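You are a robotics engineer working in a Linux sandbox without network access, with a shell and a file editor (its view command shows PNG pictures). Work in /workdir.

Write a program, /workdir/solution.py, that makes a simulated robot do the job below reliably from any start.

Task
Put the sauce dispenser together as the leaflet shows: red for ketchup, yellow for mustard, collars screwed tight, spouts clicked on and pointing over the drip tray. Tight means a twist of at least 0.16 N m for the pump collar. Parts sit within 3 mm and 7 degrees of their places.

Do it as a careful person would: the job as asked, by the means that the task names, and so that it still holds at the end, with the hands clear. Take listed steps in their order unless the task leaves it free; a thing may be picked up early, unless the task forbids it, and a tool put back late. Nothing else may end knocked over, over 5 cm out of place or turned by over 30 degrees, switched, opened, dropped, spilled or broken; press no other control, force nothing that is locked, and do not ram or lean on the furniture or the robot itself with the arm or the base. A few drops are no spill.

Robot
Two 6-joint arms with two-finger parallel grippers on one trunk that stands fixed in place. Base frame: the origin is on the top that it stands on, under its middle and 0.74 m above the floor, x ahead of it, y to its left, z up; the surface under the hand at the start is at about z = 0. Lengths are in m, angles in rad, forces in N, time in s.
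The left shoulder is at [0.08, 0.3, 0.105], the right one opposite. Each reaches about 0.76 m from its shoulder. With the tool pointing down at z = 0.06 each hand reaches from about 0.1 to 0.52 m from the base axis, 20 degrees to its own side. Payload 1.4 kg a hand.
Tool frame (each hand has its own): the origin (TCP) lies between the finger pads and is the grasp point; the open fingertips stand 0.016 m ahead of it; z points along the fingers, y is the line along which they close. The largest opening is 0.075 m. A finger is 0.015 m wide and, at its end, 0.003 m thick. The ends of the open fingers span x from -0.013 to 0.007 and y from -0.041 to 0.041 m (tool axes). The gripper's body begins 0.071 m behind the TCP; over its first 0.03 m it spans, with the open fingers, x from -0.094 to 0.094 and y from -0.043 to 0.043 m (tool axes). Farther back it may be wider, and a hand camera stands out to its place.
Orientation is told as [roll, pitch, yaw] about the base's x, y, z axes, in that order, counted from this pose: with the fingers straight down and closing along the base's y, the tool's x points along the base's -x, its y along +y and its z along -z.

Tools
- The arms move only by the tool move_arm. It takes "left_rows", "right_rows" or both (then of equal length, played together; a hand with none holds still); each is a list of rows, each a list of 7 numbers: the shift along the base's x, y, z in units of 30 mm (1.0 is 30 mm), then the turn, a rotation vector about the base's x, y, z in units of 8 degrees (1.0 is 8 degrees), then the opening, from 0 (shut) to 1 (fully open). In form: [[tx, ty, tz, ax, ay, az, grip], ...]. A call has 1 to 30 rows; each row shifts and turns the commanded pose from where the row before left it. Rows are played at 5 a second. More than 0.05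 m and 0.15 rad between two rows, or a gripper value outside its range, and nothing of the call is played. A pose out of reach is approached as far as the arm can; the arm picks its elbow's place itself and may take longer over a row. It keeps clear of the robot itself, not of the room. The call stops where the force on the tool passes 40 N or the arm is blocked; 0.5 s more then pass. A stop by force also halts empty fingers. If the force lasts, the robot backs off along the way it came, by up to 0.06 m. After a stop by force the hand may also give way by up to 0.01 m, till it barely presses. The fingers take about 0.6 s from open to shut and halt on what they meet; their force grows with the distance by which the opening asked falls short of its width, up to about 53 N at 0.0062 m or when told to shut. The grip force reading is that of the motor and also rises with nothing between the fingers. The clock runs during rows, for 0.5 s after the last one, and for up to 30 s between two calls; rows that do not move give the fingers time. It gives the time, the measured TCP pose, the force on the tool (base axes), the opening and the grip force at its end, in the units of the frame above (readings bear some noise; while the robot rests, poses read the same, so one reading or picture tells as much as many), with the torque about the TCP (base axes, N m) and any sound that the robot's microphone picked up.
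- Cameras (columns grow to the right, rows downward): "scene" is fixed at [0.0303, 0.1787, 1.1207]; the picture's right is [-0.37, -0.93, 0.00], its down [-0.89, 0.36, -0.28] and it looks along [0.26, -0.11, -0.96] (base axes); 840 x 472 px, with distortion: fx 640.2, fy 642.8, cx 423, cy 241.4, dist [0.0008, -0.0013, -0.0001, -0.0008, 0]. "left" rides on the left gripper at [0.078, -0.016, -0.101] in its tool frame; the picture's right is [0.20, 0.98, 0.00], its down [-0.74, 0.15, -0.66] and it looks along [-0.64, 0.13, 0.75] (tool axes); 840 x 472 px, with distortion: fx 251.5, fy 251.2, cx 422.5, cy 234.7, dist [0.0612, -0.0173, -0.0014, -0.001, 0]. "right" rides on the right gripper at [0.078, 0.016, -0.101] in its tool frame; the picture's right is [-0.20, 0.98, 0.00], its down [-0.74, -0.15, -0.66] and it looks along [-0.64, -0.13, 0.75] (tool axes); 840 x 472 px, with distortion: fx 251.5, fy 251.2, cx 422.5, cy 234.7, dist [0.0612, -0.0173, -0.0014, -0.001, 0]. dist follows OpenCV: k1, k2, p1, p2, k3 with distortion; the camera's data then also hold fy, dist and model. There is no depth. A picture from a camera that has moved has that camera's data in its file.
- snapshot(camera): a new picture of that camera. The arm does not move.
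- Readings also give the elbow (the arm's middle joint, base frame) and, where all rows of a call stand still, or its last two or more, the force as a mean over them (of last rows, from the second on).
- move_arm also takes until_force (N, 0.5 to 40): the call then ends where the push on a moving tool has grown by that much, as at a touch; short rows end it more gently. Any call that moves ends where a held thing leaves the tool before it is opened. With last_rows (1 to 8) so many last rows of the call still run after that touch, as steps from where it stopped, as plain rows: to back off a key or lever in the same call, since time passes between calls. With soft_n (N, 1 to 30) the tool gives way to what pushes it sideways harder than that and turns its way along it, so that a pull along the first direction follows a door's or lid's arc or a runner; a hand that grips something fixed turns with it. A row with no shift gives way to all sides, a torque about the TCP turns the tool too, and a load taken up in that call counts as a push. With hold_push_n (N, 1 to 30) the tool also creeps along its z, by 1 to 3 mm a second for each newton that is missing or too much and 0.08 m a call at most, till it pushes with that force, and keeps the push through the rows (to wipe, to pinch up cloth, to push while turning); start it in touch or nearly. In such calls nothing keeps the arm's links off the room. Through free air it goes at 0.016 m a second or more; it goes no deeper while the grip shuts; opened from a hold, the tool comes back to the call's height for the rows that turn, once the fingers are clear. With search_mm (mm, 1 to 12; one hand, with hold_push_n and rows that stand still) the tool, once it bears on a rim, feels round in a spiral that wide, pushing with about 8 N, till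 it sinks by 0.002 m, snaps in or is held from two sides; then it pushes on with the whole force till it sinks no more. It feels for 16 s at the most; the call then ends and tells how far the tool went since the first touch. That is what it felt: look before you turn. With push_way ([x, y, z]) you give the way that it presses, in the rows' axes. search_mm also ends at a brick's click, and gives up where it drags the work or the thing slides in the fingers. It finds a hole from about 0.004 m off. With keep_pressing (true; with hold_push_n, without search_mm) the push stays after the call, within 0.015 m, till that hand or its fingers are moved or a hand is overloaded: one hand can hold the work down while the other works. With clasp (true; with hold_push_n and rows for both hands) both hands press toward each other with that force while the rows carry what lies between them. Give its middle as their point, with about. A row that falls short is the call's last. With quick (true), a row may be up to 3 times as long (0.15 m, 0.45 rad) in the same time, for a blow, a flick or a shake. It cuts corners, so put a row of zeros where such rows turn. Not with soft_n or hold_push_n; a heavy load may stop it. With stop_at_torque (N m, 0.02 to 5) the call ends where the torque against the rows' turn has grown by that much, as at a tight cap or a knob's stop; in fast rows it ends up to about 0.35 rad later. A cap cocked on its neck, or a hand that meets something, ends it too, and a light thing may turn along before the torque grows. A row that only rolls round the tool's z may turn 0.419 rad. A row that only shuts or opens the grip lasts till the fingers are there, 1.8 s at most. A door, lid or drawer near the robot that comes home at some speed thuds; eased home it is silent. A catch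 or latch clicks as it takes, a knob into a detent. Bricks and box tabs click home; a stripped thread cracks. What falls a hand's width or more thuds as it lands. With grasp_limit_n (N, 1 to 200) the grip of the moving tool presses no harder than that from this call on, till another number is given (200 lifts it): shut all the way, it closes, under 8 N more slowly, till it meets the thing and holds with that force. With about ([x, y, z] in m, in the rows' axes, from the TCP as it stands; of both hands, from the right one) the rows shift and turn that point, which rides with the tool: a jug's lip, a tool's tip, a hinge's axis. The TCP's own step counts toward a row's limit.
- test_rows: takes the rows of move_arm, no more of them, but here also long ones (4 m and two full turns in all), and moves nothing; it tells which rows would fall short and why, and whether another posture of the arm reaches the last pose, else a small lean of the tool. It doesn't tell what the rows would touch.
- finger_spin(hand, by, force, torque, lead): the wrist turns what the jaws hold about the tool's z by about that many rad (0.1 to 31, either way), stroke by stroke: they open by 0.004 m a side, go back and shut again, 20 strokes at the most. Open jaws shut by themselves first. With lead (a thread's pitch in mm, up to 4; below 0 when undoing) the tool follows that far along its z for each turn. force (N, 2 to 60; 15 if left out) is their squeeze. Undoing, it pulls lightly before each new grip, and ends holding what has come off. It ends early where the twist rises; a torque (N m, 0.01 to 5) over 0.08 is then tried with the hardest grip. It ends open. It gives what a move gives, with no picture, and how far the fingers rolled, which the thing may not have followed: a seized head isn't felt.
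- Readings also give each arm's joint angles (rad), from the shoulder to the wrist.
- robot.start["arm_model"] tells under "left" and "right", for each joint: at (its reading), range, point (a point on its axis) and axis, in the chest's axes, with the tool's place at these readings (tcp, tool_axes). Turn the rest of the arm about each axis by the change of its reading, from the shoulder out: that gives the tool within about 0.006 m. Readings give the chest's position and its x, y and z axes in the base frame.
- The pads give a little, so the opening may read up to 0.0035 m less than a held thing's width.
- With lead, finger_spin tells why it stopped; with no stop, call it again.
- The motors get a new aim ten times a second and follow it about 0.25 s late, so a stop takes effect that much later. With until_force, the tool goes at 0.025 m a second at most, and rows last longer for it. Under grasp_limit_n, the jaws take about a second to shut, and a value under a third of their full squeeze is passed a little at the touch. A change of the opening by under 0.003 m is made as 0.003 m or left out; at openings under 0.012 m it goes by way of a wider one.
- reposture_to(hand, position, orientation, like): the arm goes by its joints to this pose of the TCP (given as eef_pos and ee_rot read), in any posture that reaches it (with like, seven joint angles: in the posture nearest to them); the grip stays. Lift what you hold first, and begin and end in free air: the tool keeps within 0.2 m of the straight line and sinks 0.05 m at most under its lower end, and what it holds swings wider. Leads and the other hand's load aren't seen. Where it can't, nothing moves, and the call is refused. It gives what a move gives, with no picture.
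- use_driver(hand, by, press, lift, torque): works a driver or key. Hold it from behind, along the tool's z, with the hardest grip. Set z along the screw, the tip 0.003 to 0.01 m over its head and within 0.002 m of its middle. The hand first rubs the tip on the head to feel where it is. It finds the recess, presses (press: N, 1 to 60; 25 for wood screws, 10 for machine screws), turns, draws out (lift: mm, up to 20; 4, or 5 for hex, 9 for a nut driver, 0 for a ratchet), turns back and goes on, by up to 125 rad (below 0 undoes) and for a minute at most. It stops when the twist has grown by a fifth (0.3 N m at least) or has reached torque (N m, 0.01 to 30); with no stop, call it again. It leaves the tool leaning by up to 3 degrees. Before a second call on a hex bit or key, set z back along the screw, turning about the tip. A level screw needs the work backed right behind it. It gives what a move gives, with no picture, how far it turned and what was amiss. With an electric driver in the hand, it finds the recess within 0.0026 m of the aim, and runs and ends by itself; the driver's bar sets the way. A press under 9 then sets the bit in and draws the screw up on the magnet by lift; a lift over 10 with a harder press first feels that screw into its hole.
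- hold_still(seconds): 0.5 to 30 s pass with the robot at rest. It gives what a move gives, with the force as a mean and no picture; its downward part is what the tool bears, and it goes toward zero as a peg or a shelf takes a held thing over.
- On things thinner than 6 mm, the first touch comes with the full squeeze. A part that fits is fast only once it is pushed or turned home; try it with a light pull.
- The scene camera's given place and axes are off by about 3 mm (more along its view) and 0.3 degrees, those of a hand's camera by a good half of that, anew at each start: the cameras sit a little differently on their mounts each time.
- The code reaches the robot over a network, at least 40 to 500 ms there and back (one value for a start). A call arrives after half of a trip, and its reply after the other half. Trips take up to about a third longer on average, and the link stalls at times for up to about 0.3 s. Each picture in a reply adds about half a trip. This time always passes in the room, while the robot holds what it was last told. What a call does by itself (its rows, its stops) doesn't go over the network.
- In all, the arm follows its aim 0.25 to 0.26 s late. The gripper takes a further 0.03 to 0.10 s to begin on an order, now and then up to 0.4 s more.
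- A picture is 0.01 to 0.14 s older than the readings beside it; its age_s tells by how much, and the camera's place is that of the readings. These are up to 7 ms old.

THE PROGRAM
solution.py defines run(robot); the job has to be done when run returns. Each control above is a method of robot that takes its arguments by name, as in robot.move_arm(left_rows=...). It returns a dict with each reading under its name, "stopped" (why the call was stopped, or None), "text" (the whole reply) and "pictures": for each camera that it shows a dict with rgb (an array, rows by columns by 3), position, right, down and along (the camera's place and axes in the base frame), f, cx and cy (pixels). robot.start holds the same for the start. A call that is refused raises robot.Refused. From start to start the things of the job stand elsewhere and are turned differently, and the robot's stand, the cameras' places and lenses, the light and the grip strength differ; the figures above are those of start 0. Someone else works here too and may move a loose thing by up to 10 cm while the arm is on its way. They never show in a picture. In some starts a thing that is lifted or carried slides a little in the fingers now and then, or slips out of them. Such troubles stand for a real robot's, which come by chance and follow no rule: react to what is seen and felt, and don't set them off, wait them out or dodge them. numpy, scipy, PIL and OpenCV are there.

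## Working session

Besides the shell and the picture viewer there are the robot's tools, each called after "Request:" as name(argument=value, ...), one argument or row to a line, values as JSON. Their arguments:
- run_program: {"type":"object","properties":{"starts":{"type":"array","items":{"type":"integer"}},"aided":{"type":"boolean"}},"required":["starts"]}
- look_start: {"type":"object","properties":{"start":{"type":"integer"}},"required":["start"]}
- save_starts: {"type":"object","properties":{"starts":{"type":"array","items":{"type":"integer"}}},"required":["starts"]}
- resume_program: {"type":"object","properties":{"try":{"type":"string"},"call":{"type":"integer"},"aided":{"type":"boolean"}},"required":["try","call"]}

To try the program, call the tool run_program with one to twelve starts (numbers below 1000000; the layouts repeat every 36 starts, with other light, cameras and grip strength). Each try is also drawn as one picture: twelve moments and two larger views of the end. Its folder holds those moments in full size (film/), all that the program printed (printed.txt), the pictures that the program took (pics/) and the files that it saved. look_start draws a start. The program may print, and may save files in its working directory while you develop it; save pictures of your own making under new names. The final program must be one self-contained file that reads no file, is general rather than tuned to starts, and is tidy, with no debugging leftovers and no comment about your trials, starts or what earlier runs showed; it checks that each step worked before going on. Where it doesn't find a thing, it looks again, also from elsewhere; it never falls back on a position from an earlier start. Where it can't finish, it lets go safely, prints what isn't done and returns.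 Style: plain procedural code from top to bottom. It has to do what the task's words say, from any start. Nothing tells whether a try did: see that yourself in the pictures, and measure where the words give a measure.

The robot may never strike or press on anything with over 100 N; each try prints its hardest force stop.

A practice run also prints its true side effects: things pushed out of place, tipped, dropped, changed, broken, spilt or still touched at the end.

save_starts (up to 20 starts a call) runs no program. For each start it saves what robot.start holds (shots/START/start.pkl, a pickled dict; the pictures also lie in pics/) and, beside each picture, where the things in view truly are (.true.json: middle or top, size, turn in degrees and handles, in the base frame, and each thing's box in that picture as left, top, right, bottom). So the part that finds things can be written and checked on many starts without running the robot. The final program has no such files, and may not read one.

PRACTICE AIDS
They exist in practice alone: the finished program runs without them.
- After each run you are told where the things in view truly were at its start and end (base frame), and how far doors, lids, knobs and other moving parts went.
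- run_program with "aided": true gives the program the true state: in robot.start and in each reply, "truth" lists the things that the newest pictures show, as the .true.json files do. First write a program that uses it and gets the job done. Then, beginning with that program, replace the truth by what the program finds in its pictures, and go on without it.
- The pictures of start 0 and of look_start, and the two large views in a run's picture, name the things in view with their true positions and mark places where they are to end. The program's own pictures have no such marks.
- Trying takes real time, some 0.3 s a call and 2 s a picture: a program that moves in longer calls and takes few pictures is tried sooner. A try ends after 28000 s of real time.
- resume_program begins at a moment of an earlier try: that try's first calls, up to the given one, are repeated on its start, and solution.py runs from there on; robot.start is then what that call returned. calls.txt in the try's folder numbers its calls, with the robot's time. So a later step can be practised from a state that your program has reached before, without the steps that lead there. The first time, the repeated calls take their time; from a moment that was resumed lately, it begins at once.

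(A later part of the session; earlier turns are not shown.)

```bash
cd /workdir && cat src/j_handle.py
```

```text
# ---------------------------------------------------------------- picking up and setting down

class Setback(Exception):
    """Something didn't go as planned; the step is taken up again."""


def need(condition, trouble):
    if not condition:
        raise Setback(trouble)


def go_to(hand, tool):
    """Travels to a tool pose. What pictures told of the arm's error doesn't hold there."""
    S.slack[hand] = np.eye(4)
    take_readings(S.reply)
    arrived = travel(hand, joints_for(hand, tool))
    if S.held[hand]:
        need(holding(hand), f"the {S.held[hand].kind} slipped out of the fingers")
    need(arrived, "no free way for the arm")


def ready_fingers(hand, opening, force=200):
    """Sets the opening for the next job; the hand first leaves if something is in the fingers' way."""
    gaps = [clearance(hand, S.q[hand][None], between)[0] for between in np.linspace(S.opening[hand], opening, 6)]
    if min(gaps) < min(gaps[0] - MM, 4 * MM):
        need(park(hand), "no free way for the arm")
    set_grip(hand, opening, force)


def add_slack(view, correction):
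    """Corrects where the picture's camera, and with it the hand, is believed to be."""
    hand = view.camera
    S.slack[hand], view.T = correction @ S.slack[hand], correction @ view.T
    if S.held[hand]:
        S.held[hand].T = correction @ S.held[hand].T


def see_loose(hand, thing, within, lift=1.5):
    """Finds the thing in the hand's picture; it has to be within that distance of its supposed place.

    lift: by how many mm the hand's height over the table is in doubt.
    """
    view = take_bearings(hand, "front") if on_dispenser(thing) else look(hand)
    supposed = thing.T
    find_nozzle(view, thing)
    before, floor = thing.T, lowest(thing)
    if on_dispenser(thing) and thing.kind != "ball":
        score = match = fit_near(view, thing, before, before, [3, 3, 3, 3, 3, 2 if thing.kind in HEADINGS else 0.01])
    else:
        mask_known([view], thing)
        if likeness(view, thing, before)[1] < 0.25:  # too little of it is in sight to tell
            return need(displacement(thing, supposed) < within, f"the {thing.kind} has been moved")
        middle, fits = middle_of(thing), []
        for angle in (0, np.pi) if lying(before) and thing.kind != "spring" else (0,):
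            start = shift(*middle) @ turn("z", angle) @ shift(*-middle) @ before
            thing.T = climb([view], thing, start)
            expected = start if displacement(thing, start) < 12 * MM else thing.T
            fits.append((fit_resting(view, thing, expected, lift) - 0.1 * bool(angle), thing.T))
            if thing.kind not in SHINY:  # what lies behind it may have misled the climb
                thing.T = start
                fits.append((fit_resting(view, thing, start, lift, 0.55) - 0.1 * bool(angle), thing.T))
        D.fits = [(round(m, 2), difference(T, before)[:2] / MM) for m, T in fits]  #DEV
        match, thing.T = max(fits, key=lambda fit: fit[0])
        score = evidence([view], thing, thing.T)[0]
        level = shift(z=floor - lowest(thing))
        add_slack(view, level)
        thing.T = level @ thing.T
    log("  loose", thing.kind, round(score, 2), round(match, 2), difference(thing.T, before)[:3] / MM, "err", terr(thing))  #DEV
    mark("loose", view)  #DEV
    if score + match < 0.45 or match < 0.3 and thing.kind not in SHINY:
        S.ghosts.append((thing.kind, before[:3, 3]))
        lose(thing)
        raise Setback(f"the {thing.kind} is no longer where it was")
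    if displacement(thing, supposed) > within:
        if thing.kind == "tray" or match < 0.6 and thing.kind not in SHINY:  # it takes a view of the whole to be sure
            lose(thing)
        raise Setback(f"the {thing.kind} has been moved")


def holding(hand):
    return S.opening[hand] > max(PARTS[S.held[hand].kind].width - 5 * MM, 0.8 * MM)


def fit_held(view):
    """The pose near the believed one that lays the held part best over the picture, and how well it does."""
    thing, tool = S.held[view.camera], tool_now(view.camera)
    along = np.cross(tool[:3, 1], thing.T[:3, 2])
    grip = pose(tool[:3, 3], np.array([along, tool[:3, 1], np.cross(along, tool[:3, 1])]).T / [norm(along), 1, norm(along)])
    believed, fits = thing.T, []
    for drop in (0,) if thing.kind == "tray" else (0, 3, 6, 10):
        thing.T = shift(z=-drop * MM) @ believed
        motion, match = refit(view, [thing], grip, PARTS[thing.kind].slop, np.zeros(6), 0 if drop or thing.kind in SHINY else 0.5)
        fits.append((motion @ thing.T, match - bool(drop) * (0.15 if thing.kind in SHINY else 0.04)))
    if thing.kind not in ("tray", *SHINY) and max(match for _, match in fits) < 0.6:  # it may have turned between the pads
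        for angle in np.array([-21, -14, -7, 7, 14, 21]) * DEG:
            thing.T = grip @ turn("y", angle) @ inv(grip) @ believed
            motion, match = refine(view, [thing], grip, np.multiply(PARTS[thing.kind].slop, 1.5), reaches=(9, 6, 4, 2, 2))
            fits.append((motion @ thing.T, match - 0.08))
    thing.T = believed
    return max(fits, key=lambda fit: fit[1])


def check_held(view, just_lifted=False):
    """Measures how the part sits in the fingers. Later on, it counts as slid only if that fits the picture clearly better."""
    thing, tool = S.held[view.camera], tool_now(view.camera)
    need(holding(view.camera), f"the {thing.kind} slipped out of the fingers")
    find_nozzle(view, thing)
    thing.in_hand, before = inv(tool) @ thing.T, refine(view, [thing], tool, [0.3] * 6, reaches=(2, 2))[1]
    for gain in (-1 if just_lifted else 0.1, 0.04, 0.04):
        T, match = fit_held(view)
        D.held = f"held {before:.2f} {match:.2f} {difference(T @ inv(thing.in_hand), tool) / [MM, MM, MM, DEG, DEG, DEG]}" if gain != 0.04 else D.held  #DEV
        if match < before + gain:
            break
        log("    slid?", round(before, 2), round(match, 2), difference(T, thing.T) / [MM, MM, MM, DEG, DEG, DEG]) if gain > 0 else mark("held", view)  #DEV
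        thing.T, thing.in_hand, before = T, inv(tool) @ T, match
    need(before > 0.3, f"the {thing.kind} doesn't sit in the fingers as it should")


def touch_table(hand):
    """Feels for the table with the fingertips, and corrects the hand's believed height by it."""
    tips = np.vstack([(FINGER_HULLS[0][:4] + [0, S.opening[hand] / 2, 0]) * [1, side, 1] for side in (-1, 1)])

    def height():
        return apply(tool_now(hand), tips)[:, 2].min()

    D.sunk = []  #DEV
    if not sink(hand, lambda: height() < -10 * MM) and height() < 10 * MM:
        log("  touched", D.sunk, round(height() / MM, 1), "slack", round(S.slack[hand][2, 3] / MM, 1))  #DEV
        S.slack[hand] = shift(z=-height()) @ S.slack[hand]


def squeezed(hand, thing, hold):
    """The thing's pose in the tool's frame once the pads have centred it and laid it flat."""
    in_hand = inv(tool_now(hand)) @ thing.T
    grip = shift(*(in_hand @ hold)[:3, 3])
    twist = np.cross((in_hand @ hold)[:3, 1], [0, 1, 0]) * (thing.kind != "ball")
    twist -= in_hand[:3, 2] * (twist @ in_hand[:3, 2]) * (thing.kind != "tray")
    return nudged(grip, np.r_[0, -grip[1, 3], 0, twist]) @ inv(grip) @ in_hand


def lift_clear(hand):
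    """Lifts what the hand holds off the table, or out of its place in the dispenser."""
    thing = S.held[hand]
    rise = approach_height(thing.kind) - thing.T[2, 3] if lowest(thing) > 20 * MM else 0
    return glide(hand, shift(z=max(rise, LIFT)) @ tool_now(hand))


def close_in(hand, goal):
    """Brings the open hand to the goal or, if something such as the table holds it up, to just over the goal."""
    for rise in np.array([0, 2.5, 5]) * MM:
        miss = settle(hand, shift(z=rise) @ goal)
        log("  miss", difference(goal, tool_now(hand))[:3] / MM)  #DEV
        if miss < 4 * MM:
            return True
        glide(hand, shift(z=16 * MM) @ goal)
    return False


def pick(plan):
    """Takes the thing and lifts it. Its frame is then the one that it is to have at the plan's goal."""
    hand, thing, how = plan.hand, plan.thing, PARTS[plan.thing.kind]
    hold, S.plan = inv(thing.T) @ plan.take, plan
    log("PICK", thing.kind, hand, round(plan.cost, 2), "tilt", round(np.arccos(-plan.take[2, 2]) / DEG), round(np.arccos(-plan.put[2, 2]) / DEG), "at", thing.T[:2, 3], "to", plan.goal[:3, 3], "lying" * int(lying(thing.T)))  #DEV
    make_way(hand, plan.take, plan.put)
    ready_fingers(hand, opening_at(hand, thing, plan.take))
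    away = inv(plan.take) @ stand_off(hand, plan.take, thing)
    go_to(hand, plan.take @ away)
    see_loose(hand, thing, 20 * MM)
    settle(hand, thing.T @ hold @ away, 4 * MM)
    need(glide(hand, thing.T @ hold @ shift(*away[:3, 3] / 15), 7 * MM), f"the hand can't get to the {thing.kind}")
    feel = thing.kind in SHINY and (thing.T @ hold)[2, 3] < 24 * MM and lowest(thing) < 3.5 * MM
    if feel:
        touch_table(hand)
    see_loose(hand, thing, 12 * MM, 0.01 if feel else 1.5)
    higher = 1.5 * MM * (thing.kind == "ball" and not feel)  # to keep the fingertips off what it lies on
    need(close_in(hand, shift(z=higher) @ thing.T @ hold), f"the hand can't get to the {thing.kind}")
    set_grip(hand, 0, how.force)
    need(thing.kind != "ball" or S.opening[hand] > how.width - 1.9 * MM, "the fingers don't have the ball by its middle")
    thing.in_hand, thing.state, S.held[hand] = squeezed(hand, thing, hold), "held", thing
    by_wide_end = thing.kind == "collar" and hold[2, 2] > 0.3
    need(holding(hand) and S.opening[hand] < how.width + (14 if by_wide_end else 4) * MM, f"the fingers missed the {thing.kind}")
    lift_clear(hand)
    need(holding(hand), f"the {thing.kind} slipped out of the fingers")
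    if thing.kind != "ball":
        check_held(look(hand), just_lifted=True)
    log("  lifted", round(S.opening[hand] / MM, 1), D.held, "err", terr(thing))  #DEV
    thing.in_hand = thing.in_hand @ hold @ inv(plan.put) @ plan.goal
    take_readings(S.reply)


def sink(hand, done):
    """Lets the hand down by the shoulder alone, a little at a time. True once done(), False if it meets something."""
    resync(hand)
    command, lever, stalls = S.q[hand] + DROOP, -jacobian(hand, np.zeros(3))[2, 1], 0
    for _ in range(14):
        if done() or stalls >= (2 if S.reply[hand + "_force"][2] > 2 else 4):
            break
        before = tool_now(hand)[2, 3]
        command[1] = S.q[hand][1] + DROOP[1] + FRICTION[1] + 0.011 + 0.008 * stalls
        moved = send(hand, [command] * 2) and before - tool_now(hand)[2, 3] > lever * (0.003 + 0.003 * stalls)
        stalls = 0 if moved else stalls + 1 if S.synced[hand] else 4
        D.sunk.append(round(float(tool_now(hand)[2, 3] / MM), 1))  #DEV
    reached = done()
    relax(hand)
    return reached


def back_off(hand):
    return glide(hand, stand_off(hand, tool_now(hand))) or glide(hand, shift(z=BACK_OFF) @ tool_now(hand))


def let_go(hand):
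    thing = S.held[hand]
    opening = opening_at(hand, thing, tool_now(hand))
    set_grip(hand, opening)
    thing.state, S.held[hand] = "loose", None
    if S.opening[hand] < opening - 5 * MM:  # the fingertips are caught in a hole
        log("  caught", S.opening[hand], opening)  #DEV
        set_grip(hand, max(S.opening[hand] - 5 * MM, PARTS[thing.kind].width + 2 * MM))
        glide(hand, shift(z=15 * MM) @ tool_now(hand))
    back_off(hand)


def set_down(hand, spot):
    thing = S.held[hand]
    go_to(hand, shift(z=LIFT) @ spot @ inv(thing.in_hand))
    if thing.kind != "ball":
        check_held(look(hand))
    over = shift(z=10 * MM) @ spot @ inv(thing.in_hand)
    glide(hand, over, 6 * MM)
    settle(hand, over, 2 * MM)
    D.sunk = []  #DEV
    sink(hand, lambda: lowest(thing) < -8 * MM)
    log("  set down", D.sunk, thing.T[:3, 3])  #DEV
    let_go(hand)
    thing.T = nudged(spot, difference(thing.T, spot) * [1, 1, 0, 0, 0, 1])


def put_aside(hand):
    """Sets what the hand holds down on the table, as it is held, to be found afresh."""
    thing = S.held[hand]
    lift_clear(hand)
    ways = [(*ways_to_hold(hand, thing, spot, LIFT, inv(thing.in_hand)[None]), spot) for spot in free_spots(thing)]
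    for cost, tool, spot in sorted(ways, key=lambda way: way[0][0])[:8]:
        if np.isfinite(cost[0]) and find_path(hand, joints_for(hand, shift(z=LIFT) @ tool[0])) is not None:
            thing.in_hand = inv(tool[0]) @ spot
            break
    else:
        spot = shift(z=-lowest(thing)) @ thing.T
        need(room_around(thing, spot) > 5 * MM, f"no room to set the {thing.kind} down")
    set_down(hand, spot)
    if thing.kind not in SHINY:
        lose(thing)


def drag_nearer(thing):
    """Presses the shut fingertips on the top of a thing that is too far off to grasp, and draws it toward the arm."""
    hand = min(SIDE, key=lambda hand: norm(middle_of(thing) - base_of(hand)))
    out, tip = middle_of(thing) - base_of(hand), np.array([0, 0, 16 * MM])
    outward = turn("z", np.arctan2(out[1], out[0]))
    short, tilt, roll = np.reshape(np.meshgrid([0, 6, 12, 18], np.arange(30, 80, 3), np.arange(-90, 91, 15)), (3, -1))
    holds = outward @ shift(x=-short * MM) @ turn("y", -tilt * DEG) @ DOWN @ turn("z", roll * DEG) @ shift(*-tip)

    def top():
        return shift(*middle_of(thing)[:2], apply(thing.T, POINTS[thing.kind])[:, 2].max())

    pulls = (outward @ turn("z", np.array([0, 20, -20, 40, -40]) * DEG) @ shift(x=-0.11))[:, :3, 3]
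    pull = max(pulls, key=lambda pull: gap_to_things(middle_of(thing) + np.outer([0.5, 1], pull), RADIUS[thing.kind], thing).min())
    stations = shift(z=LIFT), np.eye(4), shift(*pull / 2), shift(*pull)
    cost = sum(strain(hand, station @ top() @ holds, 0, thing) for station in stations) + 0.3 * short + 0.05 * tilt
    need(np.isfinite(cost.min()) and norm(out) > 0.5, f"no hand can reach the {thing.kind}")
    hold = holds[cost.argmin()]
    log("DRAG", thing.kind, hand, cost.min(), short[cost.argmin()], tilt[cost.argmin()], roll[cost.argmin()])  #DEV
    make_way(hand, top() @ hold)
    ready_fingers(hand, 0, 12)
    go_to(hand, shift(z=LIFT) @ top() @ hold)
    see_loose(hand, thing, 20 * MM)
    settle(hand, shift(z=8 * MM) @ top() @ hold, 2 * MM)
    D.sunk = []  #DEV
    need(not sink(hand, lambda: (tool_now(hand) @ inv(hold))[2, 3] < top()[2, 3] - 12 * MM), f"the fingers missed the {thing.kind}")
    log("  on top", D.sunk, difference(tool_now(hand) @ inv(hold), top())[:3] / MM)  #DEV
    path = line_to(hand, shift(*pull) @ tool_now(hand), 5 * MM)
    need(path is not None, f"no hand can reach the {thing.kind}")
    send(hand, leading(hand, path) + push_command(hand, tip, 3))
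    log("  dragged", S.reply[hand + "_force"], brief(truth_of(thing)))  #DEV
    glide(hand, shift(z=LIFT) @ tool_now(hand))
    thing.T = shift(*pull) @ thing.T


# ---------------------------------------------------------------- fitting a part

def seat_of(kind, place):
    return PLACES[place] @ shift(z=PARTS[kind].seat)


def over_place(place, height):
    """The pose of the part that is being fitted, with its foot at that height."""
< truncated lines 300-455 >
...g.T[2, 3] - goal[2, 3]


def push_command(hand, point, force):
    """The change of the joint commands that makes a point of the tool push down with the force."""
    return -force * jacobian(hand, point)[2] / STIFFNESS


def lay_in(hand, place):
    """Dips the tray's corner by the fingers into the recess, and lays the tray down from there, feeling for the walls.

    It is in once walls stop it at both ends.
    """
    tray, recess = S.held[hand], S.dispenser.T @ PLACES[place]
    outward = np.array([np.sign(inv(tray.in_hand)[0, 3]), -1, 1]) * MM
    corner = shift(*POINTS["tray"].max(0) * outward * [1, 1, 0] / MM)

    def at(spot, pitch, roll):
        """The tray's pose with the corner so many mm toward the near wall, toward the front and over the table."""
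        slant = turn("y", np.sign(outward[0]) * pitch * DEG) @ turn("x", roll * DEG)
        return recess @ shift(*spot * outward) @ corner @ slant @ inv(corner)

    def spot_now():
        return (inv(recess @ corner) @ tray.T @ corner)[:3, 3] / outward

    def move(spot, *slant):
        moved = glide(hand, at(spot, *slant) @ inv(tray.in_hand), 3 * MM)
        log("  slid", moved, np.round(spot, 1), slant, spot_now().round(1), (difference(inv(recess) @ tray.T, np.eye(4))[3:] / DEG).round(1), S.reply[hand + "_force"])  #DEV
        return moved

    def slide(spot, axis, end, *slant):
        """Slides the corner along an axis toward the end. Gives where a wall stops it, if one does."""
        spot, step = list(spot), np.copysign(5, end - spot[axis])
        for spot[axis] in np.arange(spot[axis], end, step):
            if not move(spot, *slant):
                break
            if (spot[axis] - spot_now()[axis]) / step > 1.8:
                return spot_now()[axis]
        return None

    rolls = np.array([12, 9, 6])
    roll = max(rolls[np.isfinite(strain(hand, at([0, 3, 5], 5, rolls) @ inv(tray.in_hand), 0, tray))], default=3)
    for x, y in ([-9, -4], [-16, -7], [-16, -1]):
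        come_down(hand, place, at([x, y, PARTS["tray"].entry / MM], 5, roll), PARTS["tray"].capture)
        D.sunk = []  #DEV
        sink(hand, lambda: spot_now()[2] < -4)
        mark("slid", look(hand)), log("  touch", D.sunk, spot_now().round(1), rel_err(tray), brief(truth_of(tray)))  #DEV
        floor = spot_now()[2] - 1.5
        near = slide([x, y, floor], 0, 28, 5, roll)
        floor = min(floor, spot_now()[2])
        front = near and slide([near - 3.5, y, floor], 1, 22, -2, roll)
        far = front and slide([near - 3.5, front, floor], 0, near - 26, -2.5, 0)
        log("  walls", near, front, far)  #DEV
        if far and near - far < 12:
            move([(near + far) / 2, front - 3, floor], 0, 0)
            return
        glide(hand, shift(z=25 * MM) @ tool_now(hand))
        check_held(take_bearings(hand, place))
    raise Setback("the tray won't go into its recess")


def lean_back(hand, seat, in_hand):
    """Leans a fitted spout back before it is let go: its weight rights the rod from there, but not from a lean to the front."""
    for _ in range(2):
        glide(hand, seat @ shift(y=3 * MM) @ turn("x", -3 * DEG) @ inv(in_hand), 4 * MM)
    log("  leant", difference(tool_now(hand) @ in_hand, seat) / [MM, MM, MM, DEG, DEG, DEG], S.reply[hand + "_force"])  #DEV


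def click_on(hand, place):
    """Presses the spout straight down, harder and harder, till it clicks."""
    spout, snaps = S.held[hand], S.snaps
    for force in (3, 6, 9, 12, 15, 18, 21, 25, 29):
        resync(hand)
        goal = joints_for(hand, over_place(place, spout.T[2, 3] - 3 * MM) @ inv(spout.in_hand))
        send(hand, leading(hand, [goal]) + push_command(hand, spout.in_hand[:3, 3], force))
        log("  press", force, S.reply[hand + "_force"], round(spout.T[2, 3] / MM, 1), (difference(spout.T, over_place(place, 0))[[0, 1, 3, 4]] / [MM, MM, DEG, DEG]).round(1))  #DEV
        if S.snaps > snaps:
            break
    relax(hand)
    need(S.snaps > snaps, "the spout doesn't click on")
    lean_back(hand, over_place(place, PARTS["spout"].seat), spout.in_hand)


def check_dropped(hand, thing, place):
    """Looks, if need be from elsewhere, whether the barrel stands with a free mouth after a part was dropped into it."""
    barrel = fitted("barrel", place)
    for view in islice(chain([take_bearings(hand, place)], views_onto(barrel)), 5):
        match = refine(view, [barrel], barrel.T, [0.5] * 6, reaches=(2, 2))[1]
        log("  mouth", round(match, 2), D.bear)  #DEV
        mark("seated", view)  #DEV
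        if match > 0.4:
            return
    lose(thing)
    raise Setback(f"the {thing.kind} didn't drop into the barrel")


def check_seated(hand, thing, place):
    """Looks whether the part that was let go is in its place."""
    view = take_bearings(hand, place)
    thing.T = over_place(place, PARTS[thing.kind].seat + 9 * MM * (thing.kind == "collar"))
    find_nozzle(view, thing)
    start, (tilt, most) = thing.T, {"collar": (5, 6), "tray": (1, 6)}.get(thing.kind, (2, 4))
    match = fit_near(view, thing, start, start, [1.5, 1.5, 3, tilt, tilt, 2 if thing.kind in HEADINGS else 0.01])
    off = difference(thing.T, start)
    log("  seated", round(match, 2), off / [MM, MM, MM, DEG, DEG, DEG], D.bear, brief(truth_of(thing)))  #DEV
    mark("seated", view)  #DEV
    rise = (apply(thing.T, POINTS[thing.kind]) - apply(start, POINTS[thing.kind]))[:, 2].max()
    need(match > 0.4 and norm(off[:2]) < 4 * MM and rise < most * MM, f"the {thing.kind} isn't in its place")


def fit(hand, place):
    thing = S.held[hand]
    how = PARTS[thing.kind]
    go_to(hand, over_place(place, approach_height(thing.kind)) @ inv(thing.in_hand))
    view = take_bearings(hand, place)
    if thing.kind != "ball":
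        check_held(view)
    if thing.kind == "collar":
        find_rod(view, place)
    mark("high", view)  #DEV
    if thing.kind == "tray":
        lay_in(hand, place)
    elif thing.kind == "ball":
        come_down(hand, place, over_place(place, how.entry), how.capture)
    else:
        aim = enter(hand, place, view, mouth_of(thing.kind, place), 6.5 * MM, how.capture)
        if thing.kind == "collar":
            aim = enter(hand, place, view, over_place(place, BARREL_MOUTH), 5 * MM, 0.8 * MM)
        need(lower(hand, shift(*aim) @ over_place(place, how.release)) < 8 * MM, f"the {thing.kind} jams")
    if thing.kind == "spout":
        click_on(hand, place)
    let_go(hand)
    if thing.kind in SHINY:
        thing.T = over_place(place, how.seat)
        check_dropped(hand, thing, place)
    else:
        check_seated(hand, thing, place)
    if thing.kind != "collar":
        thing.T = over_place(place, how.seat)
    thing.state, thing.place, thing.seat = "fitted", place, inv(S.dispenser.T) @ thing.T


# ---------------------------------------------------------------- screwing a collar down

SCREW_OPENING, PITCH = 68 * MM, 3 * MM


def plan_strokes(collar, place):
    """The hand, the hold and the angles about the neck that give a long stroke."""
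    angles, best = np.arange(-360, 360, 5) * DEG, None
    low, high = (S.dispenser.T @ seat_of("collar", place) @ shift(z=z) @ turn("z", angles[:72]) for z in (0, 11 * MM))
    for hand in SIDE:
        for hold in PARTS["collar"].holds[::2]:
            cost = np.max([strain(hand, tools, SCREW_OPENING, collar) for tools in (low @ hold, high @ hold)], axis=0)
            cost = np.tile(cost, 2)
            for count in (25, 21, 17, 13, 9, 6):
                worst = np.lib.stride_tricks.sliding_window_view(cost, count).max(1)
                total = worst.min() + 25 / count + 0.5 * np.arccos(-hold[2, 2]) ** 2
                if np.isfinite(total) and (best is None or total < best.cost):
                    best = SimpleNamespace(cost=total, hand=hand, hold=hold, angles=angles[worst.argmin():][:count])
    need(best, "no hand can turn the collar")
    return best


def is_tight(hand, hold, idle):
    """Twists the collar with the full grip. True if it resists well beyond the idle torque of a free stroke."""
    set_grip(hand, 0)
    for _ in range(5):
        before = tool_now(hand)
        neck = shift(*(before @ inv(hold))[:3, 3])
        resync(hand)
        if not send(hand, leading(hand, joints_for(hand, neck @ turn("z", [-0.055]) @ inv(neck) @ before))):
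            break
        gave, twist = -difference(tool_now(hand), before)[5], S.reply[hand + "_torque"][2]
        log("  twist", round(gave, 3), twist, idle)  #DEV
        if twist > max(idle, 0.1) + 0.3:
            return True
        if gave > 0.04 and twist < idle + 0.1:
            break
    return False


def screw_down(place):
    """Turns the collar clockwise in strokes. The light grip is a clutch: it slips rather than strip the thread."""
    collar = fitted("collar", place)
    plan = plan_strokes(collar, place)
    hand, angles = plan.hand, plan.angles
    log("SCREW", hand, round(np.arccos(-plan.hold[2, 2]) / DEG), angles[[0, -1]] / DEG, round(plan.cost, 2))  #DEV
    seat = S.dispenser.T @ seat_of("collar", place)

    def upright():
        return shift(z=max(collar.T[2, 3] - seat[2, 3], 0)) @ seat

    def tools(angles):
        return upright() @ turn("z", angles) @ plan.hold

    def measure():
        view, before = take_bearings(hand, place, collar), collar.T
        match = fit_near(view, collar, upright(), upright(), [0.5, 0.5, 2, 1, 1, 0.01])
        mark("screw", view)  #DEV
        log("  collar", round(match, 2), round((collar.T[2, 3] - seat[2, 3]) / MM, 1), D.bear[:9], brief(truth_of(collar)))  #DEV
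        collar.T = collar.T if match > 0.35 else before
        collar.seat = inv(S.dispenser.T) @ collar.T
        need(match > 0.35, "the collar can't be seen on its neck")
        find_rod(view, place)
        return collar.T[2, 3] - seat[2, 3]

    make_way(hand, *tools(angles))
    ready_fingers(hand, SCREW_OPENING)
    half = len(angles) // 2
    go_to(hand, stand_off(hand, tools(angles[half]), collar))
    measure()
    need(glide(hand, tools(angles[half])), "the hand can't get to the collar")
    back, smooth, tight, idle = angles[half:], True, False, []
    for stroke in range(int(2000 * DEG / np.ptp(angles))):
        follow(hand, joints_for(hand, tools(back[1::2])))
        if stroke % 3 == 0:
            settle(hand, tools(angles[-1]), 3 * MM)
            measure()
        settle(hand, tools(angles[-1]), 1.5 * MM)
        set_grip(hand, 0, 12)
        need(abs(S.opening[hand] - PARTS["collar"].width) < 5 * MM, "the fingers missed the collar")
        if not smooth or collar.T[2, 3] - seat[2, 3] < 2.5 * MM:
            tight = is_tight(hand, plan.hold, np.median(idle or 0.1))
            if tight:
                break
            set_grip(hand, 0, 12)
        resync(hand)
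        smooth = send(hand, leading(hand, joints_for(hand, tools(angles[-2::-1]))) + push_command(hand, np.zeros(3), 3))
        idle.append(S.reply[hand + "_torque"][2])
        smooth = smooth and idle[-1] < 0.2
        log("  stroke", round(S.reply[hand + "_grasp_force"], 1), S.reply[hand + "_torque"], S.reply[hand + "_force"])  #DEV
        relax(hand)
        set_grip(hand, SCREW_OPENING)
        collar.T, back = shift(z=-PITCH * np.ptp(angles) / (2 * np.pi)) @ collar.T, angles
    relax(hand)
    set_grip(hand, SCREW_OPENING)
    follow(hand, joints_for(hand, tools(angles[-2:half - 1:-1] if tight else angles[1:half + 1])))
    back_off(hand)
    need(tight and measure() < 4 * MM, "the collar isn't screwed down tight")
    collar.T, collar.seat = seat, seat_of("collar", place)


# ---------------------------------------------------------------- aiming a spout

def views_onto(part):
    """Pictures that may show a fitted part, with bearings taken: the scene camera's, then the hands' from place after place."""
    for hand in SIDE:
        park(hand)
    view = look("scene")
    motion, match = refine(view, [S.dispenser], S.dispenser.T, [3, 3, 0.1, 0.1, 0.1, 2])
    if match > 0.45:
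        view.T = inv(motion) @ view.T
        yield view
    for hand in sorted(SIDE, key=lambda hand: abs(norm(part.T[:3, 3] - base_of(hand)) - 0.45)):
        S.slack[hand] = np.eye(4)
        for q in lookouts(hand, middle_of(part)):
            if travel(hand, q):
                yield take_bearings(hand, part.place)
        park(hand)


def measure_aim(spout):
    """By what angle a fitted spout is turned from pointing straight over the tray."""
    seat = S.dispenser.T @ seat_of("spout", spout.place)
    for view in views_onto(spout):
        before = spout.T
        seen = find_nozzle(view, spout) > 0.3 and fit_near(view, spout, spout.T, spout.T, [1.5, 1.5, 1, 0.5, 0.5, 4]) > 0.55
        angle, spout.T = heading(inv(seat) @ spout.T), before
        log("  aim", view.camera, seen, round(angle / DEG, 1), brief(truth_of(spout)), brief(truth_of(S.dispenser))), mark("aim", view)  #DEV
        if seen:
            spout.T, spout.seat = seat @ turn("z", angle), seat_of("spout", spout.place) @ turn("z", angle)
            return angle
    raise Setback("the spout can't be seen on its rod")


def turn_spout(spout, angle):
    """Turns a fitted spout by the angle, or as far as a hand can in one hold."""
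    take, plans = options(spout, spout.T, 0), []
    for most in (30, 20, 12, 6):
        goal = spout.T @ turn("z", np.clip(angle, -most * DEG, most * DEG))
        plans.append(cheapest(spout, take, options(spout, goal, 0), goal))
        plans[-1].cost += 10 * max(abs(angle) - most * DEG, 0)
    plan = S.plan = min(plans, key=lambda plan: plan.cost)
    need(np.isfinite(plan.cost), "no hand can turn the spout")
    hand, opening = plan.hand, opening_at(plan.hand, spout, plan.take)
    log("TURN", hand, round(plan.cost, 2), round(np.arccos(-plan.take[2, 2]) / DEG), round(angle / DEG, 1), round(heading(inv(spout.T) @ plan.goal) / DEG))  #DEV
    make_way(hand, plan.take, plan.put)
    ready_fingers(hand, opening)
    go_to(hand, stand_off(hand, plan.take, spout))
    for _ in range(2):
        take_bearings(hand, spout.place)
        miss = settle(hand, plan.take)
    need(miss < 3.5 * MM, "the hand can't get to the spout")
    set_grip(hand, 0, 25)
    glide(hand, plan.put, 4 * MM)
    settle(hand, plan.put, tries=2)
    log("  turned", difference(tool_now(hand), plan.put) / [MM, MM, MM, DEG, DEG, DEG], S.reply[hand + "_force"], S.reply[hand + "_torque"])  #DEV
    lean_back(hand, plan.goal, inv(plan.put) @ plan.goal)
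    set_grip(hand, opening)
    spout.T = plan.goal
    back_off(hand)


def aim_spouts():
    """Turns the fitted spouts on their rods till they point over the tray."""
    spouts = [thing for thing in S.things if thing.state == "fitted" and thing.kind == "spout"]
    for _ in range(8):
        angle, spout = max(((measure_aim(spout), spout) for spout in spouts), key=lambda aim: abs(aim[0]))
        if abs(angle) < 3.5 * DEG:
            return
        turn_spout(spout, -angle)
    raise Setback("a spout doesn't point over the tray")
```

```bash
cd /workdir && sed -n 296,460p src/j_handle.py
```

```text
def over_place(place, height):
    """The pose of the part that is being fitted, with its foot at that height."""
    return S.dispenser.T @ PLACES[place] @ shift(z=height) @ S.plan.aside


def fitted(kind, place):
    return next((t for t in S.things if t.state == "fitted" and t.kind == kind and t.place == place), None)


def past_held(view):
    """The picture without the pixels at and near what its hand holds."""
    thing, mask = S.held[view.camera], view.robot.astype(np.uint8)
    for pixels in silhouettes(view, thing.kind, thing.T) if thing else []:
        paint(mask, pixels)
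    return SimpleNamespace(**{**vars(view), "robot": cv2.dilate(mask, np.ones((5, 5))) > 0})


def take_bearings(hand, place, but=None):
    """Looks, and corrects the hand's believed pose by the dispenser in the picture."""
    view = look(hand)
    frame = S.dispenser.T @ PLACES[place] @ shift(z=0.1 * (place != "front"))
    undo = inv(S.slack[hand])
    add_slack(view, undo)
    marks = [S.dispenser] + [t for t in S.things if t.state == "fitted" and t.kind in ("barrel", "collar") and t is not but]
    motion, match = refit(past_held(view), marks, frame, [4, 4, 3, 0.5, 0.5, 0.7], difference(undo @ frame, frame))
    add_slack(view, inv(motion))
    D.bear = f"bear {match:.2f} {difference(motion @ frame, frame) / [MM, MM, MM, DEG, DEG, DEG]}"  #DEV
    if match < 0.45:
        mark("nobearing", view)  #DEV
        log(D.bear)  #DEV
        S.slack[hand] = np.eye(4)
        lose(S.dispenser)
        raise Setback("the dispenser is no longer where it was")
    return view


def find_rod(view, place):
    """Measures how the plunger leans in its barrel."""
    plunger, upright = fitted("plunger", place), S.dispenser.T @ seat_of("plunger", place)
    plunger.T = upright
    fit_near(view, plunger, upright, upright, [0.6, 0.6, 0.3, 1.5, 1.5, 0.01], 0.4)
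    plunger.seat = inv(S.dispenser.T) @ plunger.T
    log("  rod", (apply(plunger.T, np.array([0, 0, 0.08])) - apply(upright, np.array([0, 0, 0.08])))[:2] / MM, truth_of(plunger) and truth_of(plunger)["tilt"])  #DEV


def mouth_of(kind, place):
    """The pose in which a part just meets its place: over the barrel's bore, or over the top of the rod."""
    mouth = over_place(place, PARTS[kind].entry)
    if kind in ("collar", "spout"):
        mouth[:2, 3] = apply(fitted("plunger", place).T, POINTS["plunger"].max(0) * [0, 0, 1])[:2]
    return mouth


def sinking_slope(hand):
    """The way that the held part's foot takes when the shoulder alone moves, for each unit of height."""
    arc = jacobian(hand, S.held[hand].in_hand[:3, 3])[:3, 1]
    return arc / arc[2]


def line_up(hand, place, goal, capture):
    """Brings the held part to a little over the goal, from where the shoulder alone will take it there."""
    thing = S.held[hand]
    tilt, spin = {"tray": (0.03, 0.06), "spout": (0.015, 0.03)}.get(thing.kind, (0.015, 0.003))
    within = np.clip(0.35 * capture, 0.45 * MM, 1 * MM)

    def state():
        slope, weights = sinking_slope(hand), np.diag([1, 1, 0.2, tilt, tilt, spin])
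        weights[:2, 2] = -slope[:2]
        over = shift(*slope * 4.5 * MM) @ goal
        error = weights @ difference(over, thing.T)
        return over, weights, max(norm(error[:2]) / within, norm(error[2:]) / (0.9 * MM))

    trims = 0  #DEV
    for looks in range(8):
        view = take_bearings(hand, place)
        if thing.kind not in SHINY:
            check_held(view)
        if state()[2] < 1 + 0.1 * looks:
            break
        S.synced[hand] &= looks % 3 != 2
        for _ in range(4):
            over, weights, miss = state()
            if miss < 0.9:
                break
            trims += 1  #DEV
            if norm(over[:3, 3] - thing.T[:3, 3]) > 8 * MM:
                glide(hand, over @ inv(thing.in_hand))
            else:
                trim(hand, over @ inv(thing.in_hand), thing.in_hand[:3, 3], weights)
    mark("hover", view)  #DEV
    log("  lined", looks, trims, round(state()[2], 1), D.bear, D.held, "rel", rel_err(thing))  #DEV
    need(holding(hand), f"the {thing.kind} slipped out of the fingers")
    need(state()[2] < 3, f"the {thing.kind} can't be lined up")


def search(hand, width):
    """Feels round in a spiral till the held part sinks into its hole."""
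    take_readings(S.robot.move_arm(**{hand + "_rows": [[0.0] * 6 + [S.grip[hand]]] * 5}, hold_push_n=5, search_mm=width, push_way=[0, 0, -1]))
    S.command, S.synced = dict(S.q), dict.fromkeys(SIDE, False)


def come_down(hand, place, goal, capture):
    """Takes the held part straight over the goal and lines it up there."""
    thing = S.held[hand]
    if thing.kind == "collar":
        settle(hand, shift(z=thing.T[2, 3] - goal[2, 3]) @ goal @ inv(thing.in_hand), 3 * MM)
    glide(hand, shift(z=9 * MM) @ goal @ inv(thing.in_hand))
    line_up(hand, place, goal, capture)


def enter(hand, place, view, mouth, depth, capture):
    """Feels the held part into the mouth. Each miss narrows down how wrong the pictures are, and so the next aim."""
    thing = S.held[hand]
    random, spring = np.random.default_rng(len(S.failed)), thing.kind == "spring"
    ray = (mouth[:3, 3] - view.T[:3, 3]) / norm(mouth[:3, 3] - view.T[:3, 3])
    across, along = 0.7 + 0.3 * len(S.failed), 2.5 if spring else 1.3
    errors = (across * random.standard_t(4, (1500, 3)) + along * random.standard_t(4, (1500, 1)) * ray) * MM
    odds, aim = np.ones(len(errors)), np.zeros(3)

    def inside():
        return thing.T[2, 3] < mouth[2, 3] + aim[2] - depth

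    for misses in range(9):
        log("  high", D.bear, D.held, "rel", rel_err(thing), "aim", aim / MM)  #DEV
        come_down(hand, place, shift(*aim) @ mouth, capture)
        D.sunk = []  #DEV
        above, slope = thing.T[:3, 3] - mouth[:3, 3], sinking_slope(hand)
        entered = sink(hand, inside)
        met = above + slope * (thing.T[2, 3] - mouth[2, 3] - above[2])
        log("  sunk", entered, D.sunk, (thing.T[:3, 3] - mouth[:3, 3]) / MM, met / MM)  #DEV
        if not entered and capture < 1.2 * MM and (misses > 3 or not spring):  # a search may twist a spring in the fingers
            search(hand, 4)
            entered = inside() and norm(thing.T[:2, 3] - mouth[:2, 3]) < 9 * MM
            log("  searched", entered, (thing.T[:3, 3] - mouth[:3, 3]) / MM, rel_err(thing))  #DEV
        if entered:
            return aim * [1, 1, 0]
        true = met + errors
        odds *= (0.1 + ramp(norm(true[:, :2], axis=1) / capture, 0.6, 1.2)) / (1 + ((true[:, 2] + 0.5 * MM) / (1.2 * MM)) ** 2) ** 2
        chances = (norm(errors[:300, None, :2] - errors[:, :2], axis=2) < capture) @ odds
        aim = -np.r_[errors[chances.argmax(), :2], odds @ errors[:, 2] / odds.sum()]
        glide(hand, shift(z=16 * MM) @ tool_now(hand))
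        check_held(take_bearings(hand, place))
    raise Setback(f"the {thing.kind} won't go into its place")


def lower(hand, goal):
    """Lowers the held part to the goal in short steps. Gives how far above it the part is stopped."""
    thing = S.held[hand]
    for _ in range(12):
        height = thing.T[2, 3] - goal[2, 3]
        step = min(height, 12 * MM)
        if height < 1.5 * MM:
            break
        glide(hand, shift(z=height - step) @ goal @ inv(thing.in_hand), 5 * MM)
        if thing.T[2, 3] - goal[2, 3] > height - 0.3 * step:
            break
    log("  lowered", (thing.T[:3, 3] - goal[:3, 3]) / MM, S.reply[hand + "_force"])  #DEV
    return thing.T[2, 3] - goal[2, 3]


def push_command(hand, point, force):
    """The change of the joint commands that makes a point of the tool push down with the force."""
    return -force * jacobian(hand, point)[2] / STIFFNESS
```

```bash
cd /workdir && cat src/k_job.py; cat ed.py
```

```text
# ---------------------------------------------------------------- the job

STEPS = [("tray", "front")] + [(kind, place) for kind in ("barrel", "ball", "spring", "plunger", "collar", "spout")
                               for place in ("red", "yellow")]


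def still_missing():
    return [thing for thing in S.missing if thing.kind != "rest"]


def scene_views():
    """Pictures of the scene camera with the arms parked in two ways, so that they hide nothing in both."""
    views = []
    for swing in (-0.15, 1.0):
        for hand in SIDE:
            park(hand, (swing, swing + 0.3, swing - 0.3))
        views.append(look("scene"))
        mark("scene", views[-1])  #DEV
    return views


def look_around(views):
    """Looks all round both arms with the hand cameras till nothing is missing."""
    for swing in (0, -0.8, 0.8, -1.6, 1.6, -2.2):
        for hand in SIDE:
            if still_missing() and park(OTHER[hand]):
                stations = [q for out in (0.28, 0.18) for q in lookout(hand, swing * SIDE[hand], out, 0.25, 20)]
                views += pictures_from(hand, stations, 1)
                mark("around", views[-1])  #DEV
                update_map(views)


def map_afresh(views, things):
    """Looks again for the given things, now that the cameras' places are better known, and for all that is missing."""
    for thing in largest_first(things):
        lose(thing, may_lie=False)
        look_for(views, thing)
    update_map(views)
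    map_room(views)
    log("MAP", [(t.kind, terr(t)) for t in S.things if terr(t) is None or norm(terr(t)[:2]) > 7], "missing", [t.kind for t in S.missing])  #DEV


def survey():
    """Maps the table and calibrates the arms: roughly from afar, then well from near the dispenser."""
    views = [view_of("scene", S.robot.start["pictures"]["scene"])]
    for hand in SIDE:
        travel(hand, np.r_[S.q[hand][0], TUCKED[1:]])
    views += scene_views()
    map_afresh(views, [])
    calibrate(views, panorama)
    map_afresh(views, loose())
    if not loose("dispenser"):
        look_around(views)
    need(loose("dispenser"), "the dispenser is nowhere to be seen")
    calibrate(views, lambda hand: lookouts(hand, middle_of(S.dispenser)))
    map_afresh(views, loose("ball") + loose("spring"))
    look_around(views)
    map_room(views)
    for view in views:  #DEV
        mark("survey", view)  #DEV


def find_again():
    """Looks for what has gone missing: from above, from near where it was last seen, and all round."""
    views = scene_views()
    for thing in still_missing():
        place = middle_of(thing) * [1, 1, 0]
        hand = min(SIDE, key=lambda hand: abs(norm(place - base_of(hand)) - 0.35))
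        if thing.may_lie and park(OTHER[hand]):
            views += pictures_from(hand, lookouts(hand, place), 3)
    update_map(views)
    for view in views[2:]:  #DEV
        mark("again", view)  #DEV
    look_around(views)
    for thing in S.missing:
        thing.sought = True
    return views


def parts_for(kind, place):
    return [thing for thing in loose(kind) if thing.colour in (None, place)]


def look_harder(views, kind, place):
    """Seeks a part in each picture by itself, as pictures that disagree blur a small thing; at last also where it was ruled out."""
    for ghosts in (S.ghosts, []):
        S.ghosts = ghosts
        for some in (views, views[:2], *([view] for view in views)):
            for thing in [thing for thing in S.missing if thing.kind == kind and thing.colour in (None, place)][:1]:
                look_for(some, thing)
            if parts_for(kind, place):
                return


def bring(kind, place):
    """Picks up a part for the place, by way of a spot on the table if need be. Gives the hand that has it."""
    for _ in range(4):
        views = [look("scene")]
        forget_moved(views)
        if any(thing.kind in (kind, "dispenser") or not thing.sought for thing in still_missing()):
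            views = find_again()
        if not parts_for(kind, place):
            look_harder(views, kind, place)
        need(parts_for(kind, place), f"the {kind} is nowhere to be seen")
        need(loose("dispenser"), "the dispenser is nowhere to be seen")
        S.slack = {hand: np.eye(4) for hand in SIDE}
        plan = plan_move(parts_for(kind, place), place)
        if not np.isfinite(plan.cost):
            attempt(drag_nearer, plan.thing)
            lose(plan.thing)
            continue
        pick(plan)
        if plan.direct:
            return plan.hand
        set_down(plan.hand, plan.goal)
    raise Setback(f"no hand can bring the {kind} to its place")


def recover():
    """Leaves both hands empty and clear of things."""
    for hand in SIDE:
        thing = S.held[hand]
        if thing and holding(hand):
            attempt(put_aside, hand)
        if S.held[hand]:
            let_go(hand)
            lose(thing)
        elif clearance(hand, S.q[hand][None], S.opening[hand])[0] < 15 * MM:
            set_grip(hand, S.opening[hand] + 15 * MM * (S.grip[hand] == 0))
            back_off(hand)


def attempt(action, *arguments):
    """True if the action gets done."""
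    try:
        action(*arguments)
        return True
    except (Setback, S.robot.Refused, np.linalg.LinAlgError) as trouble:
        print("Setback:", trouble)
        log("SETBACK", trouble)  #DEV
        return False


def do_step(kind, place):
    if not fitted(kind, place):
        fit(bring(kind, place), place)
    if kind == "collar":
        screw_down(place)
    if kind == "spout":
        aim_spouts()


def carry_out(kind, place):
    """Does one step. After a setback it is tried again, by preference with another hold."""
    S.failed = []
    for _ in range(8):
        S.plan = None
        if attempt(do_step, kind, place):
            log("DONE", kind, place)  #DEV
            return True
        S.failed += [S.plan] if S.plan else []
        attempt(recover)
    return False


def run(robot):
    begin(robot)
    steps = list(STEPS)
    if attempt(survey):
        checkpoint(steps)  #DEV
        while steps and carry_out(*steps[0]):
            steps.pop(0)
            if not steps and not fitted(*STEPS[0]):
                steps.append(STEPS[0])
            checkpoint(steps)  #DEV
    for hand in SIDE:
        park(hand)
    print("Not done: " + ", ".join(f"{kind} ({place})" for kind, place in steps) if steps else "The dispenser is put together.")
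def sub(f,a,b,n=1):
    import glob
    f=glob.glob('/workdir/src/'+f+'*')[0] if not f.endswith('.py') else '/workdir/'+f
    s=open(f).read(); assert s.count(a)==n,(f,a,s.count(a)); open(f,'w').write(s.replace(a,b))
def cut(f,a,b,new):
    """Replaces from a up to (not including) b; b None: to the end."""
    import glob
    f=glob.glob('/workdir/src/'+f+'*')[0] if not f.endswith('.py') else '/workdir/'+f
    s=open(f).read(); assert s.count(a)==1,(f,a,s.count(a)); i=s.index(a); j=len(s) if b is None else s.index(b,i+1)
    open(f,'w').write(s[:i]+new+s[j:])
```

```bash
cd /workdir && cat src/a_head.py && cat src/c_arm.py && cat build.py
```

```text
"""Assembles the sauce dispenser in the leaflet's order.

Poses are 4x4 matrices in a frame whose z = 0 is the table top. The scene camera maps
the table, the hand cameras calibrate the arms on that map, and every part is then
picked, lined up over its place by sight, fitted and checked.
"""
from itertools import chain, combinations, islice
from types import SimpleNamespace

import cv2
import numpy as np
from scipy import ndimage
from scipy.linalg import block_diag
from scipy.spatial.transform import Rotation

MM, DEG = 0.001, np.pi / 180
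SIDE, OTHER = {"left": 1.0, "right": -1.0}, {"left": "right", "right": "left"}
S = SimpleNamespace()  # all that the program knows about the robot and the table


# ---------------------------------------------------------------- geometry

def shift(x=0.0, y=0.0, z=0.0):
    T = np.tile(np.eye(4), np.broadcast(x, y, z).shape + (1, 1))
    T[..., 0, 3], T[..., 1, 3], T[..., 2, 3] = x, y, z
    return T


def turn(axis, angle):
    i, j = {"x": (1, 2), "y": (2, 0), "z": (0, 1)}[axis]
    T = np.tile(np.eye(4), np.shape(angle) + (1, 1))
    T[..., i, i] = T[..., j, j] = np.cos(angle)
    T[..., j, i], T[..., i, j] = np.sin(angle), -np.sin(angle)
    return T


def pose(place, axes):
    T = shift(*place)
    T[:3, :3] = axes
    return T


def apply(T, points):
    return points @ np.swapaxes(T[..., :3, :3], -1, -2) + (T[..., None, :3, 3] if T.ndim > 2 else T[:3, 3])


def nudged(T, step):
    """T shifted by step[:3] and turned about its own origin by step[3:], in the outer axes."""
    return pose(T[:3, 3] + step[:3], cv2.Rodrigues(np.array(step[3:], float))[0] @ T[:3, :3])


def difference(T, origin):
    """The step that nudges origin to T."""
    return np.r_[T[:3, 3] - origin[:3, 3], Rotation.from_matrix(T[:3, :3] @ origin[:3, :3].T).as_rotvec()]


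def axes_along(direction):
    z = direction / norm(direction)
    x = np.cross([0, 1, 0] if abs(z[1]) < 0.9 else [1, 0, 0], z)
    x /= norm(x)
    return np.array([x, np.cross(z, x), z]).T


def heading(T):
    return np.arctan2(T[1, 0], T[0, 0])


def leaning(T):
    return np.arccos(np.clip(T[2, 2], -1, 1))


inv, norm = np.linalg.inv, np.linalg.norm
DOWN = turn("y", np.pi)


# ---------------------------------------------------------------- the arms

# Joints: base, shoulder, elbow, wrist pitch, wrist yaw, roll.
SHOULDER, UPPER_ARM, FOREARM, FOREARM_BEND, WRIST = shift(0.02, 0, 0.1053), 0.264, 0.2522, 0.2405, 0.0742
TCP_ON_WRIST = shift(0.0445, 0, 0.166)
JOINT_LOW = np.array([-2.58, -1.535, 0.3, -1.535, -1.535, -2.059])
JOINT_HIGH = np.array([2.58, 2.059, 3.05, 1.535, 1.535, 2.059])
FRICTION = np.array([6.5, 22, 17, 22, 15, 11]) * 1e-3  # how far a moving joint trails its command
DROOP = np.array([0, -4, 1, -1, 0, 0]) * 1e-3  # where the command lies when friction bears nothing
KICK = np.array([14, 40, 31, 39, 30, 24]) * 1e-3  # the short pulse that just frees a joint
JUMP = np.array([3, 3.5, 4, 2.5, 2, 2.5]) * 1e-3  # how unevenly it then moves
STIFFNESS = np.array([80, 80, 80, 10, 10, 10.0])
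SAG = np.array([0.4, 0.4, 0.7]) * DEG
FULL_OPENING = 0.075
# Calibration of an arm: joint offsets, shift of its base, shift and turn of its camera.
ARM_DOUBT = np.r_[np.array([0.5, 0.5, 0.5, 3, 3, 3]) * DEG, [15 * MM] * 3, [1.5 * MM] * 3, [0.2 * DEG] * 3]


def base_of(hand):
    return np.array([0.06, 0.3 * SIDE[hand], 0.0])


def links(hand, q):
    """Frames at the shoulder, the elbow, the wrist's pitch joint, its middle, and the tool."""
    shoulder = shift(*base_of(hand)) @ turn("z", q[..., 0]) @ SHOULDER @ turn("y", q[..., 1])
    elbow = shoulder @ shift(z=UPPER_ARM) @ turn("y", q[..., 2] - FOREARM_BEND)
    pitch = elbow @ shift(z=FOREARM) @ turn("y", q[..., 3] + FOREARM_BEND)
    wrist = pitch @ shift(z=WRIST)
    return shoulder, elbow, pitch, wrist, wrist @ turn("x", -q[..., 4]) @ turn("z", -q[..., 5]) @ TCP_ON_WRIST


def solve_joints(hand, T):
    """Inverse of links(). For a pose out of reach, the elbow comes out beyond its range."""
    w = (T @ inv(TCP_ON_WRIST))[..., :3, 3] - base_of(hand)
    swing = np.arctan2(w[..., 1], w[..., 0])
    local = turn("z", -swing) @ T
    pitch = np.arctan2(local[..., 0, 2], local[..., 2, 2]) % (2 * np.pi)
    x = np.hypot(w[..., 0], w[..., 1]) - SHOULDER[0, 3] - WRIST * np.sin(pitch)
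    z = w[..., 2] - SHOULDER[2, 3] - WRIST * np.cos(pitch)
    cosine = (x * x + z * z - UPPER_ARM ** 2 - FOREARM ** 2) / (2 * UPPER_ARM * FOREARM)
    bend = np.arccos(np.clip(cosine, -1, 1))
    lift = np.arctan2(x, z) - np.arctan2(FOREARM * np.sin(bend), UPPER_ARM + FOREARM * np.cos(bend))
    return np.stack([swing, lift, bend + FOREARM_BEND, pitch - lift - bend - FOREARM_BEND,
                     np.arcsin(np.clip(local[..., 1, 2], -1, 1)), -np.arctan2(local[..., 1, 0], local[..., 1, 1])], -1)


def joint_room(q):
    return np.minimum(q - JOINT_LOW, JOINT_HIGH - q).min(-1)


def joint_error(q, calibration):
    """True joint angles less the read ones."""
    lever = np.sin(np.cumsum(q[..., 1:4], -1) - [0, FOREARM_BEND, 0])
    error = np.zeros(q.shape) + calibration[:6]
    error[..., 1:4] += SAG * lever @ np.array([[0.6, 0, 0], [0.4, 1, 0], [0, 0, 1]])
    return error


def true_links(hand, q, calibration=None):
    calibration = S.calibration[hand] if calibration is None else calibration
    base = S.slack[hand] @ shift(*calibration[6:9])
    return [base @ T for T in links(hand, q + joint_error(q, calibration))]


def tool_at(hand, q):
    return true_links(hand, q)[-1]


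def joints_for(hand, T):
    """The joint readings at which the tool truly stands at T."""
    calibration = S.calibration[hand]
    q = solve_joints(hand, shift(*-calibration[6:9]) @ inv(S.slack[hand]) @ T)
    return q - joint_error(q - joint_error(q, calibration), calibration)


def camera_at(hand, q, calibration):
    return true_links(hand, q, calibration)[-1] @ nudged(S.mount[hand], calibration[9:])


def jacobian(hand, point):
    """How a point that rides on the tool shifts and turns with each joint."""
    frames = tool_at(hand, S.q[hand] + np.vstack([np.zeros(6), np.eye(6) * 1e-5])) @ shift(*point)
    return np.array([difference(T, frames[0]) for T in frames[1:]]).T / 1e-5


# Balls (x, y, z, radius in mm) that fill the robot. A finger's y counts from its pad.
FINGER_BALLS = np.array([[2, 1, 12, 4], [2, 1, 3, 5], [-7, 1, 2, 5], [1, 2, -12, 7], [-14, 2, -12, 7],
                         [-2, 5, -28, 10], [-20, 5, -28, 10], [-5, 10, -45, 13], [-28, 10, -45, 13],
                         [-7, 12, -60, 14], [-30, 12, -60, 14], [-55, 12, -62, 14]]) * MM
BODY_BALLS = np.array([[x, y, -80, 18] for x in (-10, -44, -78) for y in (-28, 0, 28)]
                      + [[-44.5, 0, z, 34] for z in (-112, -140, -170)]
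                      + [[84, -17, -107, 17], [52, -12, -114, 11], [25, -8, -120, 11], [0, -4, -125, 11]]) * MM
LINK_BALLS = [np.array(balls) * MM for balls in (
    [[0, 0, -50, 48], [0, 0, 0, 50], [0, 0, 60, 42], [0, 0, 115, 38], [0, 0, 170, 42], [0, 0, 220, 52]],
    [[0, 0, 0, 54], [-40, 0, 40, 45], [-45, 0, 90, 38], [-32, 0, 140, 36], [-18, 0, 190, 38]],
    [[0, 0, 0, 46]], [[-55, 0, -5, 42]])]
ARM_BALL_COUNT = sum(len(balls) for balls in LINK_BALLS)
TRUNK_BALLS = np.array([[0, 0, 15, 52]] + [[min(0, (100 - z) * 0.325), 0, z, 42 if z < 120 else 30] for z in range(60, 900, 30)]) * MM


def hand_balls(hand, opening):
    finger = FINGER_BALLS + [0, opening / 2, 0, 0]
    return np.vstack([finger, finger * [1, -1, 1, 1], BODY_BALLS * [1, SIDE[hand], 1, 1]])


def arm_balls(hand, q, on_tool):
    groups = LINK_BALLS + [on_tool]
    centres = [apply(T, balls[:, :3]) for T, balls in zip(true_links(hand, q), groups)]
    return np.concatenate(centres, -2), np.concatenate([balls[:, 3] for balls in groups])

"""build.py final | dev [RUN CALL [function in exp.py]]"""
import sys,glob,os
def source(dev,resume=None):
    s=''.join(open(f).read() for f in sorted(glob.glob('/workdir/src/*.py')))
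    if not dev: return ''.join(l for l in s.splitlines(True) if '#DEV' not in l)
    return s+open('/workdir/dev.py').read()+f'\nRESUME = {resume!r}\n'+f"STEPS[:] = STEPS[:{os.environ.get('N', 13)}]\n"+(open('/workdir/exp.py').read() if resume and len(resume)>2 else '')
if __name__=='__main__':
    a=sys.argv[2:]
    s=source(sys.argv[1]=='dev',(a[0],int(a[1]),*a[2:]) if a else None); compile(s,'solution.py','exec')
    open('/workdir/solution.py','w').write(s); print(len(s.splitlines()),'lines')
```

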